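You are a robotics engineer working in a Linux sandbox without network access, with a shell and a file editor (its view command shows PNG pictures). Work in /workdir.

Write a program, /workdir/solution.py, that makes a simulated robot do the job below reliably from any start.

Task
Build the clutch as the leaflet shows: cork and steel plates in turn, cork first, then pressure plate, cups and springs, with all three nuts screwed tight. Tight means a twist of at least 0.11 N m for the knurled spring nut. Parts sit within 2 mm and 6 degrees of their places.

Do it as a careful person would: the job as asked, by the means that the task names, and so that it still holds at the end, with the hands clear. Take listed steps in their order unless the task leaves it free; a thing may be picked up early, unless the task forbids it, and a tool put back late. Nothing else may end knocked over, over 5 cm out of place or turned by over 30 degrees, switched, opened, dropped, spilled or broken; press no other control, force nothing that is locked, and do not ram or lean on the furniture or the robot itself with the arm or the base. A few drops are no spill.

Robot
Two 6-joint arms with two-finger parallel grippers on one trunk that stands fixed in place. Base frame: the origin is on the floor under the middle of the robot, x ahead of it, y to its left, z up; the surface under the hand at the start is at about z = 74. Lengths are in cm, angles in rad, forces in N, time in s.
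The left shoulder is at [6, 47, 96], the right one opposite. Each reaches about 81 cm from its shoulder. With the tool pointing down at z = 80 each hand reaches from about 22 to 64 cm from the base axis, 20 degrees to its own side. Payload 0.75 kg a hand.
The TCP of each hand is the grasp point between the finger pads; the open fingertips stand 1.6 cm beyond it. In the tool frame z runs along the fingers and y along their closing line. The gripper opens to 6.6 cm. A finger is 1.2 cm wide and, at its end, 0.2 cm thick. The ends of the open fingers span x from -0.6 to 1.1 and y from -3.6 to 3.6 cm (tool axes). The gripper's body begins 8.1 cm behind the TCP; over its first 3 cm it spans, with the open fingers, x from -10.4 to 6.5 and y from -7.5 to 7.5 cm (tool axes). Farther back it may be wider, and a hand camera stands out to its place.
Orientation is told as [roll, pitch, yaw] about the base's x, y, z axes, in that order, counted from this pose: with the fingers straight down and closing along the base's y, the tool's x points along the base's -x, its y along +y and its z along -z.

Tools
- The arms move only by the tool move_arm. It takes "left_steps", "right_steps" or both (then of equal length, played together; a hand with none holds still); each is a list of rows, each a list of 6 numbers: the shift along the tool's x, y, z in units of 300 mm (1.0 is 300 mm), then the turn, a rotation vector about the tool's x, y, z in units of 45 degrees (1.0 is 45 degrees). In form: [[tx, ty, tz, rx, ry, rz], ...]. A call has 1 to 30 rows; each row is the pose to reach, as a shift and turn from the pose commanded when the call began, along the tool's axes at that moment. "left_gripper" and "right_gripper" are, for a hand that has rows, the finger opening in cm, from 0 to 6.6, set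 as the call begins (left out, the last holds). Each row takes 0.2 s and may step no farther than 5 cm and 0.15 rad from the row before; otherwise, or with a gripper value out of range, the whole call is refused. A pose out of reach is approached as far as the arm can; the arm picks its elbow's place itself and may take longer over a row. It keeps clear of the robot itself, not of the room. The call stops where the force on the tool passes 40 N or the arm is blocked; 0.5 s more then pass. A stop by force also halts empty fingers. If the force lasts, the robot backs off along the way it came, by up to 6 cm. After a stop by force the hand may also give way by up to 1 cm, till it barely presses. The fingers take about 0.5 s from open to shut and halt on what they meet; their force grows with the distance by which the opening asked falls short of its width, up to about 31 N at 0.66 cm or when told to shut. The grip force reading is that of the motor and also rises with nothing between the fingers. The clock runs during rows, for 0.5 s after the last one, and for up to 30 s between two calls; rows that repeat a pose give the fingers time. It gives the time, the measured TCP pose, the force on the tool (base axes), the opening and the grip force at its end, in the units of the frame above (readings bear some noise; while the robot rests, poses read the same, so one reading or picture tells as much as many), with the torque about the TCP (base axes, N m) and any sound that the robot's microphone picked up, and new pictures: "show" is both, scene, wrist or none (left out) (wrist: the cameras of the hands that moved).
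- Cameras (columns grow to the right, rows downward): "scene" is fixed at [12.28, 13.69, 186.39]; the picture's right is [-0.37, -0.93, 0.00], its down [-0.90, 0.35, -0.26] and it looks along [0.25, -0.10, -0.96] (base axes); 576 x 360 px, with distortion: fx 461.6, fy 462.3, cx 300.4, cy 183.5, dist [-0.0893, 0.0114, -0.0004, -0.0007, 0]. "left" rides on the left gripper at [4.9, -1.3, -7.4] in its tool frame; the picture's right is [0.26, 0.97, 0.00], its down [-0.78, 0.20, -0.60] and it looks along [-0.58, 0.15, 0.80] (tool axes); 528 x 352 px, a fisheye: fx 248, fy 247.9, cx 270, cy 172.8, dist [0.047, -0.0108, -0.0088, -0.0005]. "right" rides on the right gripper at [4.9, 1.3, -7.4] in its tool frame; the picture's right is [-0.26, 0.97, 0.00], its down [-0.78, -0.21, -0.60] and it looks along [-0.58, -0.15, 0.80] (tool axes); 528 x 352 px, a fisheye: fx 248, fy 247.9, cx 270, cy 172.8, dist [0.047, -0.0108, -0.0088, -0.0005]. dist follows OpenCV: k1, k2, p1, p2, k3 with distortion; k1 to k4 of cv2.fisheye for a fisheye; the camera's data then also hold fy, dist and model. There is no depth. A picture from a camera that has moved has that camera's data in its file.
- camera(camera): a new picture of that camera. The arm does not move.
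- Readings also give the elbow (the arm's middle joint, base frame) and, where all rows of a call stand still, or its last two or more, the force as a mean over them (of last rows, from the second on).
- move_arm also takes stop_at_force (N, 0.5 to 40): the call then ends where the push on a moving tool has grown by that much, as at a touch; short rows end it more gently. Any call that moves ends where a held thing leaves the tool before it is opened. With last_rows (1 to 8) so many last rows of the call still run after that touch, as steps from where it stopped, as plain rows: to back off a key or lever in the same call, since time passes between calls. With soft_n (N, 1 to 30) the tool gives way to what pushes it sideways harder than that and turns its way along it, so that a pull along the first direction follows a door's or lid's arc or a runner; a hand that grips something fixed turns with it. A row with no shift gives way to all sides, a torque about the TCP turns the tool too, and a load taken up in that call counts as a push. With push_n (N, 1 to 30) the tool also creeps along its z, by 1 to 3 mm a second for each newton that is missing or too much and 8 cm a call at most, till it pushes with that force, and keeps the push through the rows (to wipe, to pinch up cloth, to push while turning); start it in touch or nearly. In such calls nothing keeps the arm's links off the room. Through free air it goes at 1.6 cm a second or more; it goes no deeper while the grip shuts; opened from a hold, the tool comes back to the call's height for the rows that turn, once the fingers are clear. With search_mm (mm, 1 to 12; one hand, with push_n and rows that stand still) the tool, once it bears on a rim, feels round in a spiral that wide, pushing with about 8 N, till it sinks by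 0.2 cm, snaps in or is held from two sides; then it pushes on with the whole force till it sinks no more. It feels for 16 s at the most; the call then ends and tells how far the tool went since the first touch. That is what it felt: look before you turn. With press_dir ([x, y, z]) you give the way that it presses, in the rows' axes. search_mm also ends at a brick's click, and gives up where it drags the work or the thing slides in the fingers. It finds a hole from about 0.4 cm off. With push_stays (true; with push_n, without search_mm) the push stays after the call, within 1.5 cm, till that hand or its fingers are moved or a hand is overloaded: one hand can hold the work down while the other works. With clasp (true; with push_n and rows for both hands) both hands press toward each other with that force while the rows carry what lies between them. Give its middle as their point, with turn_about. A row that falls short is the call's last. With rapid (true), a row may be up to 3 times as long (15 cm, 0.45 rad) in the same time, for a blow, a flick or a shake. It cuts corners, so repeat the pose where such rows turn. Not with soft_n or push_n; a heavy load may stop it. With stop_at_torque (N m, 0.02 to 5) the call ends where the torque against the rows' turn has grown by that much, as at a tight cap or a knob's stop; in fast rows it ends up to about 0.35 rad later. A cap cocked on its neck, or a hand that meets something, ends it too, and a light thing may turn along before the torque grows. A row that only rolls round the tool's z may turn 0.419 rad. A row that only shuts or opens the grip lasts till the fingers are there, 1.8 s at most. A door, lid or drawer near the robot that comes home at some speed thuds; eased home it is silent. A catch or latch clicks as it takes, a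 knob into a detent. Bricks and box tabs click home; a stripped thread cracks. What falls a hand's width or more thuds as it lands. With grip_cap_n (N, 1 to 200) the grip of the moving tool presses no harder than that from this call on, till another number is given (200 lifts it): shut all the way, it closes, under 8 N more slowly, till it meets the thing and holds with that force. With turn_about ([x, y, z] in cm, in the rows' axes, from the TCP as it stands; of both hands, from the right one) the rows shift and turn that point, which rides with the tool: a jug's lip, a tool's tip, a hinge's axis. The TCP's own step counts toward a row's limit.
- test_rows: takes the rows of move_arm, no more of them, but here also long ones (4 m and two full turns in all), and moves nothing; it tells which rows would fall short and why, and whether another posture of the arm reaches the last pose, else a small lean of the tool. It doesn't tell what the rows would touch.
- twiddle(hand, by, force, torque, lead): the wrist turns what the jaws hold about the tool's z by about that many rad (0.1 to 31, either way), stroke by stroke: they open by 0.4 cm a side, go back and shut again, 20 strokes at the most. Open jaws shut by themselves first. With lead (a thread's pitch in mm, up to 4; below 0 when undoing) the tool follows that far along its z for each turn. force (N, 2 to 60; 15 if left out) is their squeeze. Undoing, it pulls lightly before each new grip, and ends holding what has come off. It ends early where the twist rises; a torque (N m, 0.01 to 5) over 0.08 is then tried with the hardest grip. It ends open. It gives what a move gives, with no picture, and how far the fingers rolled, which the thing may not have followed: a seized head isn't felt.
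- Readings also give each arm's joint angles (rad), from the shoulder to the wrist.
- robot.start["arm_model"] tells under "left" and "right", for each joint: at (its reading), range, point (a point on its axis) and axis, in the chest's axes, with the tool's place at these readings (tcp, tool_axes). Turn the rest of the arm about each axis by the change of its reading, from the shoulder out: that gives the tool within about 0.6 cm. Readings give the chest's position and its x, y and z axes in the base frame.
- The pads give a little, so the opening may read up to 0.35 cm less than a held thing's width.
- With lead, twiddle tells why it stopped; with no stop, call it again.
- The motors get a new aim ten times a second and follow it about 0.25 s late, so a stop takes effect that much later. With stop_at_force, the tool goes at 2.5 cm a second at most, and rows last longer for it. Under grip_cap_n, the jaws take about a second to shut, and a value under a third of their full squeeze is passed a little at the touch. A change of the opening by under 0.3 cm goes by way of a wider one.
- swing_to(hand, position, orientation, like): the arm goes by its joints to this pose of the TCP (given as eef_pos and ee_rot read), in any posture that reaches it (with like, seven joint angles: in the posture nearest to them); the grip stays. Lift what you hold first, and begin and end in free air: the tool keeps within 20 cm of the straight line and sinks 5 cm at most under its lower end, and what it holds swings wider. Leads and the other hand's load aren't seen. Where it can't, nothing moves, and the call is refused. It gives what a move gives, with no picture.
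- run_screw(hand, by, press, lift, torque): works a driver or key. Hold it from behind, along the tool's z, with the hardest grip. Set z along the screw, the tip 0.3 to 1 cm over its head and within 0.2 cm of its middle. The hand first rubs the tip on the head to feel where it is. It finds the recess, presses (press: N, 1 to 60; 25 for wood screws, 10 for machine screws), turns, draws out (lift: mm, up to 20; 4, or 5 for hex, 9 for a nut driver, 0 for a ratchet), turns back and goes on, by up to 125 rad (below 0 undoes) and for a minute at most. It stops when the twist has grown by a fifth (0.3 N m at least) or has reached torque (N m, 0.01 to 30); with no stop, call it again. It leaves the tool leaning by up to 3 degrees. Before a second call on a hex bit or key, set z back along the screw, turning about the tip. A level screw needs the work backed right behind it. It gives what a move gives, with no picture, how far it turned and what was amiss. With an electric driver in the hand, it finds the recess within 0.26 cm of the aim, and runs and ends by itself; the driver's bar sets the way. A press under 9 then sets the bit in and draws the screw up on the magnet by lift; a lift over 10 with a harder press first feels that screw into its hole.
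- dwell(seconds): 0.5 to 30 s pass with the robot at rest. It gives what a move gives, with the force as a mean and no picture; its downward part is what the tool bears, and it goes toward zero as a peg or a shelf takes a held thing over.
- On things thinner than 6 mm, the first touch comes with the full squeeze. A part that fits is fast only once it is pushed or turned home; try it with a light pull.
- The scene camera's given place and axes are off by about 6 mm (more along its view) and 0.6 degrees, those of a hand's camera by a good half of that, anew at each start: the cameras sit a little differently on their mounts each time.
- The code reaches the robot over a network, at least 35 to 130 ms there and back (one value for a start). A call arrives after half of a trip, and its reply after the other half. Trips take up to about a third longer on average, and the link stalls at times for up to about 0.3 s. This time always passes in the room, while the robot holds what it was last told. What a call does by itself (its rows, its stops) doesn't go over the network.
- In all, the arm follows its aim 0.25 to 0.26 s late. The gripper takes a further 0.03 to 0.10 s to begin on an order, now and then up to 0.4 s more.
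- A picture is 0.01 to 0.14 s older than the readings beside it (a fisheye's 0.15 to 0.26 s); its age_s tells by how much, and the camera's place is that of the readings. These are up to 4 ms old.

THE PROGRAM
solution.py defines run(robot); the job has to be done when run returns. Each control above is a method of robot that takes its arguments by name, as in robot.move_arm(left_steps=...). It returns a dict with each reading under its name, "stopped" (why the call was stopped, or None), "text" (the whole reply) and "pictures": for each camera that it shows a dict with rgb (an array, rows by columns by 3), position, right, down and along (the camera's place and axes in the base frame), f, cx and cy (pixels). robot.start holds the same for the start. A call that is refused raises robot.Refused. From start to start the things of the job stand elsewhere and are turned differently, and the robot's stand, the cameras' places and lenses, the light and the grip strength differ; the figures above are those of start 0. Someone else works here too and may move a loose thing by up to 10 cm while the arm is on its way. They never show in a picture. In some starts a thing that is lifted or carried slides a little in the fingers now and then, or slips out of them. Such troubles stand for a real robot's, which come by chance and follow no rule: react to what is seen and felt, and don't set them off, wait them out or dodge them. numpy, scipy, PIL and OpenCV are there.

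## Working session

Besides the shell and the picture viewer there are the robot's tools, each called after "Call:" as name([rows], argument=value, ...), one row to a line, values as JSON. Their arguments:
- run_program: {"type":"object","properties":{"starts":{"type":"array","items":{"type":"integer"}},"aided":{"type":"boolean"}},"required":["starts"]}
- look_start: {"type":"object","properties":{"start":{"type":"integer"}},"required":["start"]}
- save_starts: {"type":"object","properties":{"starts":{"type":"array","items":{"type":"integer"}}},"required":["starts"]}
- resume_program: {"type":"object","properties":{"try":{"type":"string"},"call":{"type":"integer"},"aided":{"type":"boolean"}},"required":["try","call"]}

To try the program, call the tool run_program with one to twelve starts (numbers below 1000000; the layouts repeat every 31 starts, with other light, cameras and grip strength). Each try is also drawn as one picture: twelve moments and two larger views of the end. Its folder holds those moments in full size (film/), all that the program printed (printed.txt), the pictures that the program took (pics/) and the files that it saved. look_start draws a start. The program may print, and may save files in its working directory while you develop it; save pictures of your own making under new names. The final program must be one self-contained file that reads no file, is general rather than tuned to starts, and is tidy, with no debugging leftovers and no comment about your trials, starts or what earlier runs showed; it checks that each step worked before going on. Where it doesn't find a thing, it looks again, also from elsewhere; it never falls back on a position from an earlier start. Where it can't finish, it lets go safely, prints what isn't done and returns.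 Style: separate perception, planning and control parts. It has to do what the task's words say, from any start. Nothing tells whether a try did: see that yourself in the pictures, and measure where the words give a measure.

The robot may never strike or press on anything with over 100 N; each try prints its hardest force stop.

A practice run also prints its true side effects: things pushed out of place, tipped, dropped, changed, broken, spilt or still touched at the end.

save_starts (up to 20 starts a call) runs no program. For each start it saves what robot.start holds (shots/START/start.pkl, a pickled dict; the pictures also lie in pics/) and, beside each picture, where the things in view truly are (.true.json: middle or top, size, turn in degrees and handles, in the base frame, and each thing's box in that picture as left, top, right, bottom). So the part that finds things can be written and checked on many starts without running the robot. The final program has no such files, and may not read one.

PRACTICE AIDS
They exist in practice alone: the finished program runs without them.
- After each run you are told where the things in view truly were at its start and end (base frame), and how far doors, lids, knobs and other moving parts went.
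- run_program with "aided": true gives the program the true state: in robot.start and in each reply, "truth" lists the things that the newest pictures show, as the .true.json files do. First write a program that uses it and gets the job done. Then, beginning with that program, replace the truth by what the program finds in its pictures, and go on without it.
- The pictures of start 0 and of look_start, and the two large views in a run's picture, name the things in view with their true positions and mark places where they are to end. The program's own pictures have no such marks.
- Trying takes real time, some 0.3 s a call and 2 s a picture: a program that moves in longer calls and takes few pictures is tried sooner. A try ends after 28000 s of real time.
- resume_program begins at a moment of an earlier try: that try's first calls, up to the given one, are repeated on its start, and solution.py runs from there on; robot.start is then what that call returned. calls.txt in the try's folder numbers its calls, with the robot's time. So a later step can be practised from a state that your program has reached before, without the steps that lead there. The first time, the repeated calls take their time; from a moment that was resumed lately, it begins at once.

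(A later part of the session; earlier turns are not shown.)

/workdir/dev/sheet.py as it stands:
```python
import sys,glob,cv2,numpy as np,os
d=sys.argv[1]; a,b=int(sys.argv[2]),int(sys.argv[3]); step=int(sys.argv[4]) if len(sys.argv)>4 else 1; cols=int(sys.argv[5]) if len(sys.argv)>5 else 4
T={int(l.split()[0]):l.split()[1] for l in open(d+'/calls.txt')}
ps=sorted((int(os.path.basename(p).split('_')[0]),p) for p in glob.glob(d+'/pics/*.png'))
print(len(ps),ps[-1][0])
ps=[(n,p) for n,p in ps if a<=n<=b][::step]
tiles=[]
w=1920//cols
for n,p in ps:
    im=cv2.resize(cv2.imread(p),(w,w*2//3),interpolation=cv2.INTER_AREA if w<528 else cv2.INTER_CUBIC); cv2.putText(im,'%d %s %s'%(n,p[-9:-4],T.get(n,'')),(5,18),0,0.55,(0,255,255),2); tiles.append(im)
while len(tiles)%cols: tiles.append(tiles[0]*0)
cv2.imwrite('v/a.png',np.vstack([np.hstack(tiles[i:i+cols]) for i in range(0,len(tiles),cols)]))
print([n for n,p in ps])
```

View /workdir/v/a.png

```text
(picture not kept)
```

```bash
cd /workdir && cat src/i_plan.py
```

```text
# --------------------------------------------------------------------------
# Planning: which hand takes a part, how, and where to
# --------------------------------------------------------------------------

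Hold = namedtuple("Hold", "tool pinch width lean")
Seat = namedtuple("Seat", "shape pose stud")
Move = namedtuple("Move", "cost hand hold grasp place")
Plan = namedtuple("Plan", "cost move last")
Drag = namedtuple("Drag", "hand tool shift")
NO_MOVE = Move(np.inf, None, None, None, None)
ROOM = 0.7
TIP = np.array([0.3, 0, Fingertips.end])
NUT_PINCH = np.array([0.24, 0, Fingertips.end - 0.45])


def hold_at(point, yaw, lean, depth, width, across=0.3):
    """A hold with a point of the part between the pads, so deep in from the fingertips."""
    rotation, pinch = pointing(yaw, lean, yaw), np.array([across, 0, Fingertips.end - depth])
    return Hold(pose(rotation, point - rotation @ pinch), pinch, width, lean)


def holds(shape):
    """The ways to hold a part, apart from those that its symmetry adds."""
    if isinstance(shape, PressurePlate):
        return [hold_at(0.95 * UP, yaw, lean, 0.45, 2 * shape.knob)
                for yaw in np.arange(0, 120, 15) * DEG for lean in np.array([0, 15, 30, 42]) * DEG]
    if isinstance(shape, Plate):
        angle, outer = (0, shape.tab_end) if isinstance(shape, CorkPlate) else (np.pi / 6, shape.outer)
        point = (outer + shape.inner) / 2 * heading(angle) - shape.thick / 2 * UP
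        return [hold_at(point, angle + side * np.pi / 2, lean, shape.thick / 2 + 0.2, outer - shape.inner)
                for side in (-1, 1) for lean in np.array([0, 8, 15, 22, 30, -15]) * DEG]
    return [hold_at((shape.top - shape.grip) * UP, 0, lean, 0.3 + 0.1 * (lean == 0), 2 * shape.rim,
                    0.24 if isinstance(shape, Nut) and not lean else 0.3)
            for lean in np.unique(np.outer((-1, 1), (0, 12, 22, 30, 36, 42, 48, 54, 58, 62, 66, 75, 90))) * DEG]


def odd_holds(shape):
    """The ways to hold a lying or upturned part only for laying it anew: by its ends, or from beyond its bottom."""
    hold = hold_at(np.zeros(3), 0, 0.0, 0.2, shape.length)
    by_ends = [hold._replace(tool=pose(rot_z(spin * DEG) @ rot_x(side * np.pi / 2)) @ hold.tool)
               for side in (-1, 1) for spin in (0, 4, 8, 12)]
    pinches = [(shape.top - shape.grip, shape.rim, lean) for lean in range(105, 151, 9)]
    pinches += [(shape.bottom + 0.7, shape.radius, lean) for lean in (124, 130, 136)]
    return by_ends + [hold_at(height * UP, 0, side * lean * DEG, 0.3, 2 * radius)._replace(lean=np.pi / 2)
                      for side in (-1, 1) for height, radius, lean in pinches]


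def all_holds(shape):
    return holds(shape) + odd_holds(shape)


def askew(part):
    """Poses into which the closing fingers can swing a small part that is hard to get at."""
    if is_lying(part.pose):
        return [pose(rot_z(skew * DEG) @ part.pose[:3, :3], part.pose[:3, 3]) for skew in (-20, 20)]
    pinch = (part.shape.top - part.shape.grip) * UP
    tilts = [turn(18 * DEG * heading(k * np.pi / 3)) for k in range(6)]
    return [part.pose @ pose(tilt, pinch - tilt @ pinch) for tilt in tilts]


def turns(shape):
    """The turns that leave a part as it is."""
    count = shape.symmetry or 24
    spins = [pose(rot_z(2 * np.pi * k / count)) for k in range(count)]
    flipped = [pose(rot_x(np.pi)) @ spin for spin in spins]
    return spins + flipped if shape.reversible else spins


def seats(basket):
    """Where the parts belong in the basket's frame, in the order of the leaflet."""
    places, level = [], basket.floor
    for shape in [CorkPlate(), SteelPlate()] * 3 + [CorkPlate(), PressurePlate()]:
        level += shape.thick
        yaw = {CorkPlate: 0, SteelPlate: np.pi / 6, PressurePlate: basket.first_stud}[type(shape)]
        places.append(Seat(shape, flat_pose(0, 0, level, yaw), None))
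    cup_bottom = level + Cup.flange - Cup.length
    for shape, bottom in ((Cup(), cup_bottom), (Spring(), cup_bottom + Cup.floor), (Nut(), basket.stud_top)):
        places += [Seat(shape, flat_pose(*stud, bottom - shape.bottom), k) for k, stud in enumerate(basket.studs())]
    return places


def crowding(gaps, wanted):
    """The cost of fingers that come nearer to things than wanted."""
    if gaps.min() < -0.35:
        return np.inf
    return 3 * max(wanted - gaps.min(), 0) + 6 * max(-gaps.min(), 0) + np.maximum(wanted - gaps, 0).sum() / 10


class Planner:
    """Chooses hands, holds and resting places."""

    HOVER, MOST_DRAG, MOST_LEVER = 4.5, 4.1, 34.0
    REGRASP, SIDELONG = 2.0, 8.0
    NUT_HEIGHT, MOST_SKEW, FIRST_TURN = 8.8, 17 * DEG, 0.8

    def __init__(self, scene, space):
        self.scene, self.space = scene, space
        self.attempt, self.shunned = None, []

    def shun_attempt(self):
        """Makes the tool pose of the last attempt dear, so that the next is made in another way."""
        self.shunned += [] if self.attempt is None else [self.attempt]
        self.attempt = None

    def reach_cost(self, hand, tool):
        if tool[2, 2] > -0.38:
            return np.inf
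        failures = sum(apart(tool, other) < 1.5 and np.trace(tool[:3, :3].T @ other[:3, :3]) > 2.75
                       for other in self.shunned)
        return failures + max(self.space.strain(hand, tool), self.space.strain(hand, raised(tool, self.HOVER)))

    def body_cost(self, tool, ignore=()):
        """The cost of a gripper's body that comes near things."""
        gap = self.space.clearance(apply(tool, HAND_BODY), ignore)
        return 5 * max(0.7 - gap, 0) if gap > 0.15 else np.inf

    def cheapest(self, hand, tools, room_cost):
        """The best of some tool poses: first by reach, then by the room for the hand."""
        best = (np.inf, None)
        for cost, k in sorted((self.reach_cost(hand, tool), k) for k, tool in enumerate(tools)):
            if cost >= best[0]:
                break
            best = min(best, (cost + room_cost(tools[k]), k), key=first)
        return best

    def on_table(self, hand, hold, part, place):
        """The cost of holding a part at a place on the table, and the part's best turn there."""
        fingers, give = finger_points(hold.width + ROOM), 0.2 * isinstance(part.shape, Plate)

        def room_cost(tool):
            cost = self.body_cost(tool, [part]) + 8 * tool[2, 1] ** 2
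            if np.isfinite(cost):
                cost += crowding(self.space.finger_gaps(apply(raised(tool, give), fingers), part), 0.4)
            return cost

        places = [place @ turn for turn in turns(part.shape)]
        cost, k = self.cheapest(hand, [turned @ hold.tool for turned in places], room_cost)
        return cost, None if k is None else places[k]

    def release(self, seat, hold):
        """The pose in the basket in which a part is let go: as low as the opened fingertips stay clear.

        A steel plate dips on its far side, which so goes round the hub before the fingers open.
        """
        basket, shape = self.scene.basket.shape, seat.shape
        tips = apply(hold.tool, Fingertips(hold.width + shape.let_go).ends())

        def lifted(place):
            lacking = max(basket.hub_top, basket.level) + 0.15 - apply(place, tips)[:, 2].min()
            return raised(place, max(lacking, shape.drop))

        place = lifted(seat.pose)
        if isinstance(shape, SteelPlate):
            outward = unit(tips.mean(axis=0) * (1, 1, 0))
            dip = place[2, 3] + shape.bottom - max(basket.hub_top - 0.48, basket.level)
            place = lifted(seat.pose @ pose(turn(dip / (2 * shape.inner) * np.cross(outward, UP)), -0.08 * outward))
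        return place

    def in_basket(self, hand, hold, seat):
        """The cost of bringing a part to its seat, and the seat in the part's best turn there."""
        basket, fingers = self.scene.basket, finger_points(hold.width + seat.shape.let_go)

        def room_cost(tool):
            gaps = basket.shape.close_distance(apply(inverse(basket.pose) @ tool, fingers), seat.stud)
            cost = self.body_cost(tool) + crowding(gaps, 0.25)
            if isinstance(seat.shape, Nut):
                cost += self.space.strain(hand, raised(swivelled(tool, hold.pinch, self.FIRST_TURN), 1))
            return cost

        over = inverse(seat.pose) @ self.release(seat, hold)
        places = [seat.pose @ turn for turn in turns(seat.shape) if turn[2, 2] > 0]
        cost, k = self.cheapest(hand, [basket.pose @ place @ over @ hold.tool for place in places], room_cost)
        cost += abs(hold.lean) * (2 if isinstance(seat.shape, Plate) else 1)
        cost += self.SIDELONG * (abs(hold.lean) > 50 * DEG)
        return cost, None if k is None else seat._replace(pose=places[k])

    def hold_cost(self, hand, hold):
        """Rings are best seen on the side away from the camera; a level hand is the most exact."""
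        return 0.3 * (inverse(hold.tool)[1, 3] * SIDES[hand] < -1) + 0.3 * abs(hold.lean)

    def grasps(self, part, place, ways=holds):
        """For each hand and hold, the cheapest way to hold a part that lies at a place."""
        options = {}
        for hand, (k, hold) in itertools.product(SIDES, enumerate(ways(part.shape))):
            cost, turned = self.on_table(hand, hold, part, place)
            if np.isfinite(cost):
                options[hand, k] = Move(cost + self.hold_cost(hand, hold), hand, hold, turned, None)
        return options

    def direct(self, grasps, seat_costs):
        return min((move._replace(cost=move.cost + seat_costs[key]) for key, move in grasps.items()),
                   key=first, default=NO_MOVE)

    def seat_costs(self, seat):
        return {(hand, k): self.in_basket(hand, hold, seat)[0]
                for hand in SIDES for k, hold in enumerate(holds(seat.shape))}

    def carry(self, grasps, part, place):
        """The cheapest way to set a part down at a place."""
        best = NO_MOVE
        for move in sorted(grasps.values(), key=first):
            if move.cost < best.cost:
                cost, turned = self.on_table(move.hand, move.hold, part, place)
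                best = min(best, move._replace(cost=move.cost + cost, place=turned), key=first)
        return best

    def is_free(self, part, place, footprint):
        return self.space.clearance(apply(place, footprint), [part]) > 0.25

    def level_feet(self, spacing, footing, overhang=0):
        """Points on the table and the trays round which a circle lies level, but for some twelfths of it in a row."""
        spots = itertools.product(np.arange(Scene.WORKPLACE[0][0] + 4.5, 13, spacing), np.arange(-42, 43, spacing), [0])
        points = apply(self.scene.middle(), list(spots))
        levels = self.scene.support(points[:, None] + arc(footing, 0, 12)[0])
        points[:, 2] = levels.max(axis=1)
        low = levels < points[:, 2:]
        return points[~np.all([np.roll(low, k, axis=1) for k in range(overhang + 1)], axis=0).any(axis=1)]

    def stations(self, part):
        """Free places at which a part can rest upright, each with a cost; a plate is best raised off its ground."""
        shape = part.shape
        if isinstance(shape, Sleeve):
            places = [(0, flat_pose(*foot - shape.bottom * UP)) for foot in self.level_feet(3, 1.5)]
            radii = (0.1, 0.8, 1.6, 2.4)
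        else:
            places = [(0, tray.pose @ flat_pose(*spot, Tray.rail_top + shape.thick))
                      for tray in self.scene.trays.values() for spot in tray.shape.rests()]
            places += [(1, tray.pose @ flat_pose(*spot, shape.thick))
                       for tray in self.scene.trays.values() for spot in tray.shape.sidings()]
            places += [(1, flat_pose(*foot + shape.thick * UP)) for foot in self.level_feet(1.5, 4.3, 4)]
            radii = np.arange(shape.size, shape.inner - 1, -0.5)
        footprint = np.concatenate([arc(radius, shape.bottom + 0.3, 6 + int(14 * radius))[0] for radius in radii])
        taken = [other.pose for other in self.scene.parts if other is not part and isinstance(other.shape, Plate)]
        if self.scene.missing(SteelPlate) > 1 and isinstance(shape, PressurePlate):
            taken += self.scene.bare_slots(SteelPlate())
        return [(cost, place) for cost, place in places if self.is_free(part, place, footprint)
                and all(apart(place, other) > Plate.size + shape.size for other in taken)]

    def spread(self, stations, rank, count):
        """The best ranked stations that lie some way from each other."""
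        chosen = []
        for cost, place in sorted(stations, key=lambda station: station[0] + rank(station[1][:3, 3])):
            if len(chosen) < count and all(apart(place, other) > 4 or abs(place[2, 3] - other[2, 3]) > 0.5
                                           for _, other in chosen):
                chosen.append((cost, place))
        return chosen

    def handy(self, stations, hands, count):
        """The stations that lie best for all of some hands."""
        shoulders = [self.space.shoulder(hand) for hand in hands]
        return self.spread(stations, lambda point: 0.15 * max(
            abs(np.hypot(*(point - shoulder)[:2]) - 45) for shoulder in shoulders), count)

    def by_station(self, part, grasps, seat_costs, stations, best):
        """The best plan that sets a part down at one of some stations, if it betters the best so far."""
        yaws = np.arange(0, 1, 0.25) * 2 * np.pi / part.shape.symmetry if part.shape.symmetry else [0]
        for (extra, station), yaw in itertools.product(stations, yaws):
            place = station @ pose(rot_z(yaw))
            move = self.carry(grasps, part, place)
            if move.cost + extra + self.REGRASP < best.cost:
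                cost = move.cost + extra + self.REGRASP + self.direct(self.grasps(part, place), seat_costs).cost
                best = min(best, Plan(cost, move, False), key=first)
        return best

    def by_stations(self, part, grasps, seat_costs, best):
        """The best plan that sets a part down where a hand can take it on to its seat, if it betters the best so far.

        A hand that stands a part up leans far, and may have room for that only over a tray's edge.
        """
        fitting = {hand for (hand, _), cost in seat_costs.items() if np.isfinite(cost)}
        stations = self.stations(part) if grasps else []
        for hands in {frozenset([hand, other]) for hand in fitting for other, _ in grasps}:
            best = self.by_station(part, grasps, seat_costs, self.handy(stations, hands, 5), best)
        if is_lying(part.pose) and best.cost > 8:
            edges = [(cost, place) for cost, place in stations
                     if self.scene.support(place[:3, 3] + arc(4.5, 0, 8)[0]).min() < self.scene.support(place[:3, 3])]
            best = self.by_station(part, grasps, seat_costs, edges, best)
        return best

    def to_seat(self, part, seat):
        """The best plan for bringing a part to its seat: its cost, its first move, and whether that is the last."""
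        grasps, seat_costs = self.grasps(part, part.pose), self.seat_costs(seat)
        move = self.direct(grasps, seat_costs)
        best = Plan(move.cost, move, True)
        if best.cost > min(seat_costs.values()) + self.REGRASP + 0.5:
            best = self.by_stations(part, grasps, seat_costs, best)
        if isinstance(part.shape, Plate):
            return best
        if best.cost > 9:
            best = self.lay_down(part, grasps, seat_costs, best)
        if best.cost > 14 and part.pose[2, 2] < 0.7:
            best = self.lay_down(part, self.grasps(part, part.pose, odd_holds), seat_costs, best)
        for place in askew(part) if best.cost > 30 else []:
            best = (self.lay_down(part, self.grasps(part, place, all_holds), seat_costs, best) if is_lying(place)
                    else self.by_stations(part, self.grasps(part, place), seat_costs, best))
        return best

    def lay_down(self, part, grasps, seat_costs, best):
        """The plan that first lays a small part where it is easy to stand up, if it betters the best so far.

        That is with its top toward the shoulder; an upturned part is at first tipped whichever way it can be.
        """
        move, swings = NO_MOVE, np.arange(8) * np.pi / 4 if part.pose[2, 2] < -0.7 else [np.pi]
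        for hand in {hand for hand, _ in grasps}:
            for (_, place), swing in itertools.product(self.handy(self.stations(part), [hand], 4), swings):
                foot = place[:3, 3] + part.shape.bottom * UP
                lying = flat_pose(*foot, self.space.bearing(hand, foot) + swing) @ part.shape.rests()[2]
                if apart(lying, part.pose) > 2 or lying[:3, 2] @ part.pose[:3, 2] < 0.8:
                    move = min(move, self.carry(grasps, part, lying), key=first)
        if move.cost + 2 * self.REGRASP >= best.cost:
            return best
        onward = self.by_stations(part, self.grasps(part, move.place), seat_costs, Plan(15, NO_MOVE, False))
        return min(best, Plan(move.cost + self.REGRASP + onward.cost, move, False), key=first)

    def aside(self, part):
        """The cheapest move of a part to a free place, away from where one hand leaves things for the other."""
        grasps, shoulders = self.grasps(part, part.pose), [pose(None, self.space.shoulder(hand)) for hand in SIDES]
        stations = [(0.3 * max(86 - max(apart(place, shoulder) for shoulder in shoulders), 0), place)
                    for _, place in self.stations(part) if apart(place, part.pose) > part.shape.size + 4.8]
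        moves = [(extra, self.carry(grasps, part, place)) for hand in {hand for hand, _ in grasps}
                 for extra, place in self.handy(stations, [hand], 5)]
        return min((move._replace(cost=move.cost + extra) for extra, move in moves), key=first, default=NO_MOVE)

    def in_the_way(self, part, seat):
        """Another part that can be moved aside, and without which a part gets to its seat; None if there is none."""
        parts, middle = self.scene.parts, self.scene.middle() @ flat_pose(-8, -12, 0)
        others = [other for other in parts if other is not part and not self.scene.lying_on(other)]
        for other in sorted(others, key=lambda other: min(apart(other.pose, part.pose), apart(other.pose, middle)))[:4]:
            parts.remove(other)
            cost = self.to_seat(part, seat).cost
            parts.append(other)
            if np.isfinite(cost) and np.isfinite(self.aside(other).cost):
                return other
        return None

    def making_room(self, part):
        """The short drag of the basket after which a part is easiest to take, or None if none helps."""
        basket, options = self.scene.basket, []
        place, home = basket.pose, shifted(basket.pose, -self.scene.basket_dragged)
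        rim = rectangle((-Basket.base_x, -Basket.base_y), (Basket.base_x, Basket.base_y), 1.0, 20)[0]
        needed = min(0.5, self.space.clearance(apply(place, rim), [basket]) - 0.1)
        for distance, k in itertools.product((0.65 * self.MOST_DRAG, self.MOST_DRAG), range(24)):
            goal = shifted(home, distance * heading(k * np.pi / 12))
            shift = goal[:3, 3] - place[:3, 3]
            levers = {hand: abs(np.cross(place[:3, 3] - self.space.shoulder(hand), unit(shift))[2]) for hand in SIDES}
            swept = np.concatenate([apply(blend(place, goal, share), rim) for share in (0.5, 1)])
            if (apart(goal, place) > 1 and min(levers.values()) < self.MOST_LEVER
                    and self.space.clearance(swept, [basket]) > needed):
                basket.pose = blend(place, goal, 0.9)
                costs = [move.cost for move in self.grasps(part, part.pose).values()]
                basket.pose = place
                options += [(min(costs) - 0.05 * len(costs) + 0.02 * lever, hand, shift)
                            for hand, lever in levers.items() if costs and lever < self.MOST_LEVER]
        for _, hand, shift in sorted(options, key=first):
            tool = self.stud_grip(hand, shift)
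            if tool is not None:
                return Drag(hand, tool, shift)
        return None

    def stud_grip(self, hand, shift):
        """The pose in which to drag the basket by the free stud that lies best in line with a shift."""
        basket, fingers, best = self.scene.basket, finger_points(1.6), (np.inf, None)
        turned = [pointing(yaw, lean, yaw) for yaw in np.arange(0, 360, 15) * DEG
                  for lean in np.array([0, 12, 24, 36, -12, -24, -36]) * DEG]
        for stud, centre in enumerate(basket.shape.studs()):
            top = max([6.4] + [part.pose[2, 3] + part.shape.top for part in basket.shape.mounted
                               if np.hypot(*(part.pose[:2, 3] - centre)) < 1])
            point = apply(basket.pose, (*centre, top + 0.45))

            def room_cost(tool):
                gaps = basket.shape.close_distance(apply(inverse(basket.pose) @ tool, fingers), stud)
                return crowding(gaps, 0.3) + 2 * (1 + tool[2, 2]) + self.reach_cost(hand, shifted(tool, shift))

            tools = [pose(rotation, point - rotation @ TIP) for rotation in turned]
            cost, k = self.cheapest(hand, tools, room_cost)
            if k is not None and top < Basket.stud_top:
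                offside = abs(np.cross(point - basket.pose[:3, 3], unit(shift))[2])
                best = min(best, (cost + offside + 3 * point[2], tools[k]), key=first)
        return best[1]

    def resting_place(self, hand, hold, part):
        """The pose in which to set down a part that a hand holds, or None if there is no place."""
        best = (np.inf, None)
        for extra, place in self.handy(self.stations(part), [hand], 8):
            cost, turned = self.on_table(hand, hold, part, place)
            best = min(best, (cost + extra, turned), key=first)
        return best[1]

    def touch(self, point):
        """The hand and the pose with which to set shut fingertips on a point in the basket's frame."""
        basket, fingers, options = self.scene.basket, finger_points(0), []

        def room_cost(tool):
            return (crowding(basket.shape.close_distance(apply(inverse(basket.pose) @ tool, fingers)), 0.2)
                    + 2 * (1 + tool[2, 2]))

        for hand in SIDES:
            tip = apply(basket.pose, point)
            turned = [pointing(yaw, lean, self.space.bearing(hand, tip))
                      for yaw in np.arange(0, 360, 15) * DEG for lean in np.array([0, 12, 24, 36]) * DEG]
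            tools = [pose(rotation, tip - rotation @ TIP) for rotation in turned]
            cost, k = self.cheapest(hand, tools, room_cost)
            options += [] if k is None else [(cost, hand, tools[k])]
        if not options:
            raise Impasse("a part that hangs in the basket is out of reach")
        return min(options, key=first)[1:]

    def nut_grip(self, hand, seat, sweep=0.0):
        """The most upright pose round a nut on its stud that can swivel by `sweep` either way; it is so swivelled."""
        point = apply(self.scene.basket.pose, (*seat.pose[:2, 3], self.NUT_HEIGHT))
        bearing = self.space.bearing(hand, point)
        for lean in np.arange(0, 46, 1.5) * DEG:
            rotation = pointing(bearing, lean, bearing)
            tool = pose(rotation, point - rotation @ NUT_PINCH)
            if all(self.space.calibration.joints(hand, raised(swivelled(tool, NUT_PINCH, angle), rise))[2] > 0.36
                   for angle in (-sweep, sweep) for rise in (0, 1)):
                break
        return swivelled(tool, NUT_PINCH, sweep)

    def nut_hand(self, seat):
        return min(SIDES, key=lambda hand: self.nut_grip(hand, seat)[2, 2]
                   + 1e-4 * np.linalg.norm(self.scene.basket.pose[:3, 3] - self.space.shoulder(hand)))

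    def nut_stroke(self, hand, seat):
        """How far the wrist can roll either way with a nut: the pads must stay about upright, and the hand clear."""
        middle = self.nut_grip(hand, seat)
        for angle in np.arange(0.5, 2.61, 0.1):
            tools = [rolled(middle, NUT_PINCH, side * (angle + 0.1)) for side in (-1, 1)]
            if any(abs(tool[2, 1]) > np.sin(self.MOST_SKEW) or self.space.clearance(apply(tool, HAND_BODY)) < 0.7
                   for tool in tools):
                break
        return angle
```

```bash
cd /workdir && cat src/l_work.py
```

```text
# --------------------------------------------------------------------------
# Control: looking, picking up and putting down
# --------------------------------------------------------------------------

SEE = {"rest": 2, "show": "wrist"}


class Load:
    """A part in a hand, its pose in the tool's frame, and the pose from which it was taken."""

    def __init__(self, part, hold, held, origin):
        self.part, self.hold, self.held, self.origin = part, hold, held, origin
        self.shape = part.shape

    def points(self):
        return apply(self.held, self.shape.extent())

    def foot(self):
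        """The middle of the part's underside, in the tool's frame."""
        return apply(self.held, self.shape.bottom * UP)

    def true_hold(self):
        return self.hold._replace(tool=inverse(self.held))


class Worker:
    """Handles the loose parts, with one arm at a time."""

    def __init__(self, robot):
        self.scene = Scene(robot.start)
        self.space = Space(self.scene)
        self.planner = Planner(self.scene, self.space)
        self.arms = {hand: Arm(robot, hand, self.scene.calibration) for hand in SIDES}
        self.arm, self.load = self.arms["left"], None
        self.parked = set()

    def park(self, hand):
        if hand not in self.parked:
            self.arm = self.arms[hand]
            self.go(pose(DOWNWARD, (32, 50 * SIDES[hand], 100)))
            self.parked.add(hand)

    def use(self, hand):
        """Makes a hand the working one, with the other out of its way."""
        for other in set(SIDES) - {hand}:
            self.park(other)
        self.arm = self.arms[hand]
        self.parked.discard(hand)

    def go(self, tool, **options):
        arm = self.arm
        points = [HAND_BODY, finger_points(max(arm.gap, options.get("gap") or 0))[::3]]
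        points += [self.load.points()] if self.load else []
        arm.travel(self.space.route(arm.hand, arm.joints, arm.joints_for(tool), np.concatenate(points)), **options)

    def rise(self, height=Planner.HOVER):
        self.arm.glide(raised(self.arm.tool(), height), 1.5, **SEE)

    def picture(self):
        return self.scene.calibration.picture(self.arm.shot())

    def look(self, target, distance, spin=0.0, slant=0.0, facing=UP, hands=SIDES):
        """Takes a picture of a point with the hand that sees it best; gives None if none does."""
        views = []
        for hand in hands:
            cost, tool = self.space.view(hand, np.asarray(target, float), distance, spin, slant, facing)
            views.append((cost + 0.25 * (hand != self.arm.hand), hand, tool))
        _, hand, tool = min(views, key=first)
        if tool is None:
            return None
        self.use(hand)
        self.go(tool, gap=6.6, **SEE)
        return self.picture()

    def sight(self, part, reach):
        """Finds a loose part anew in the newest picture, and gives the change of its pose."""
        place = self.scene.refit(self.picture(), part, reach)
        if place is None:
            self.scene.lose(part)
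            raise Setback("the %s is not where it was" % part.shape.name)
        change, part.pose = place @ inverse(part.pose), place
        return change

    def pick(self, part, move):
        self.use(move.hand)
        arm, hold = self.arm, move.hold
        tool = self.planner.attempt = move.grasp @ hold.tool
        self.go(raised(tool, Planner.HOVER), gap=max(hold.width + ROOM, 4.0), **SEE)
        tool = self.sight(part, 1.2) @ tool
        arm.glide(raised(tool, 2.0), 1.0, **SEE)
        tool = self.sight(part, 0.4) @ tool
        arm.edge(raised(tool, 1.1), hold.pinch, gap=hold.width + ROOM + 0.3)
        arm.settle(tool, hold.pinch, 0.2)
        if self.space.finger_gaps(apply(tool, Fingertips(hold.width + ROOM).ends()), part).min() > 0.1:
            arm.alight(tool, hold.pinch, 0.17 if isinstance(part.shape, Plate) else 0.3)
        else:
            arm.alight(raised(tool, 0.6), hold.pinch, 0.2)
            arm.descend(tool, hold.pinch)
        arm.grip(0)
        note('gap', arm.gap, 'of', hold.width, arm.miss(tool, hold.pinch))
        if abs(arm.gap - hold.width + 0.12) > 0.35:
            arm.grip(max(arm.gap, hold.width) + ROOM)
            self.scene.lose(part)
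            raise Setback("the fingers missed the %s" % part.shape.name)
        held = inverse(arm.tool()) @ tool @ inverse(hold.tool)
        held[1, 3] -= apply(held, apply(hold.tool, hold.pinch))[1]
        self.load = Load(part, hold, held, tool @ inverse(hold.tool))
        self.scene.parts.remove(part)
        self.lift(part)
        self.check_load(firm=False)

    def lift(self, part):
        """Raises a part just gripped: out from under the basket's gear first, and over the studs if need be."""
        scene, foot = self.scene, apply(part.pose, part.shape.extent())[:, 2].min()
        overlap = scene.under_gear(part.shape, part.pose) + 0.6
        if overlap > 0:
            outward = unit((part.pose - scene.basket.pose)[:3, 3] * (1, 1, 0))
            self.arm.glide(shifted(self.arm.tool(), overlap * outward + 0.5 * UP), 0.5)
        self.rise(max(Planner.HOVER, (TABLE + Basket.stud_top + 1 - foot) * scene.is_on_basket(part)))

    def check_load(self, firm=True):
        """Finds how the part lies in the fingers now, and gives the picture."""
        load, tool, picture = self.load, self.arm.tool(), self.picture()
        if not self.arm.holds(load.hold.width):
            raise Setback("the %s slipped out" % load.shape.name)
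        fit = self.scene.refit_held(picture, tool, load.shape, load.held, firm)
        note('held', in_tool(load.held, inverse(tool) @ fit.pose), '%.2f %d gap %.2f' % (fit.support, fit.count, self.arm.gap), tell(fit.pose), true_near(load.shape, fit.pose))
        load.held, load.part.pose = inverse(tool) @ fit.pose, fit.pose
        return picture

    def let_go(self):
        """Opens the fingers a little; where they halt on something, the hand rises a little and opens them wider."""
        arm, load, self.load = self.arm, self.load, None
        shut = arm.gap
        for count in range(3):
            with suppress(Setback):
                if count:
                    arm.glide(raised(arm.tool(), 0.25))
                arm.grip(max(shut, load.hold.width) + load.shape.let_go + 0.35 * count)
            note('opened %.2f from %.2f' % (arm.gap, shut))
            if arm.gap > shut + 0.25:
                return

    def put_down(self, place):
        """Sets the held part down; `place` is its pose there."""
        arm, load = self.arm, self.load
        self.go(raised(place, Planner.HOVER) @ inverse(load.held), **SEE)
        self.check_load()
        arm.glide(raised(place, 1.2) @ inverse(load.held), 1.2)
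        tool = raised(place, 0.05) @ inverse(load.held)
        arm.descend(tool, load.foot())
        note('put miss', arm.miss(tool, load.foot()))
        load.part.pose = shifted(place, -arm.miss(tool, load.foot())[:3] * (1, 1, 0))
        self.scene.parts.append(load.part)
        self.let_go()
        self.rise()
        self.sight(load.part, 0.8)

    def drag_basket(self, drag):
        """Draws the basket a little way over the table, by one of its studs."""
        self.use(drag.hand)
        arm, basket = self.arm, self.scene.basket
        held, self.planner.attempt = inverse(drag.tool) @ basket.pose, drag.tool
        self.go(raised(drag.tool, Planner.HOVER), gap=1.6, **SEE)
        self.sight_basket()
        tool = basket.pose @ inverse(held)
        arm.glide(raised(tool, 2.8), 1.0)
        arm.settle(tool, TIP, 0.15)
        arm.descend(tool, TIP)
        self.scene.basket_lost = True
        try:
            arm.grip(0)
            arm.haul(drag.shift)
        finally:
            basket.pose = shifted(basket.pose, -arm.miss(tool, TIP)[:3] * (1, 1, 0))
            arm.grip(1.6)

    def sight_basket(self):
        """Finds the basket anew in the newest picture."""
        if not self.scene.refit_basket(self.picture()):
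            self.scene.basket_lost = True
            raise Setback("the basket is not where it was")

    def withdraw(self):
        """Takes the hand up and away from a step that failed; what it still holds is set down."""
        arm, load = self.arm, self.load
        clear = min(arm.tool()[2, 3] + Planner.HOVER, TABLE + 18)
        for _ in range(2):
            if arm.tool()[2, 3] < clear - 1.5:
                with suppress(Slip):
                    self.rise(clear - arm.tool()[2, 3])
        if load and not arm.holds(load.hold.width):
            self.scene.lose(Thing(load.shape, arm.tool() @ load.held))
            self.load = None
        if self.load:
            place = self.planner.resting_place(arm.hand, load.true_hold(), load.part)
            self.put_down(load.origin if place is None else place)
```

```bash
cd /workdir && awk '$2>880 && $2<1560 {print $1}' runs/036_start425/calls.txt | sed -n '1p;$p'; python3 dev/sheet.py runs/036_start425 470 640 2 6
```

```text
463
803
387 1212
[475, 477, 479, 482, 493, 495, 497, 500, 513, 515, 517, 519, 530, 532, 535, 537, 547, 549, 551, 554, 564, 566, 569, 581, 589, 591, 593, 595, 597, 606, 615, 617, 623, 628, 634, 640]
```

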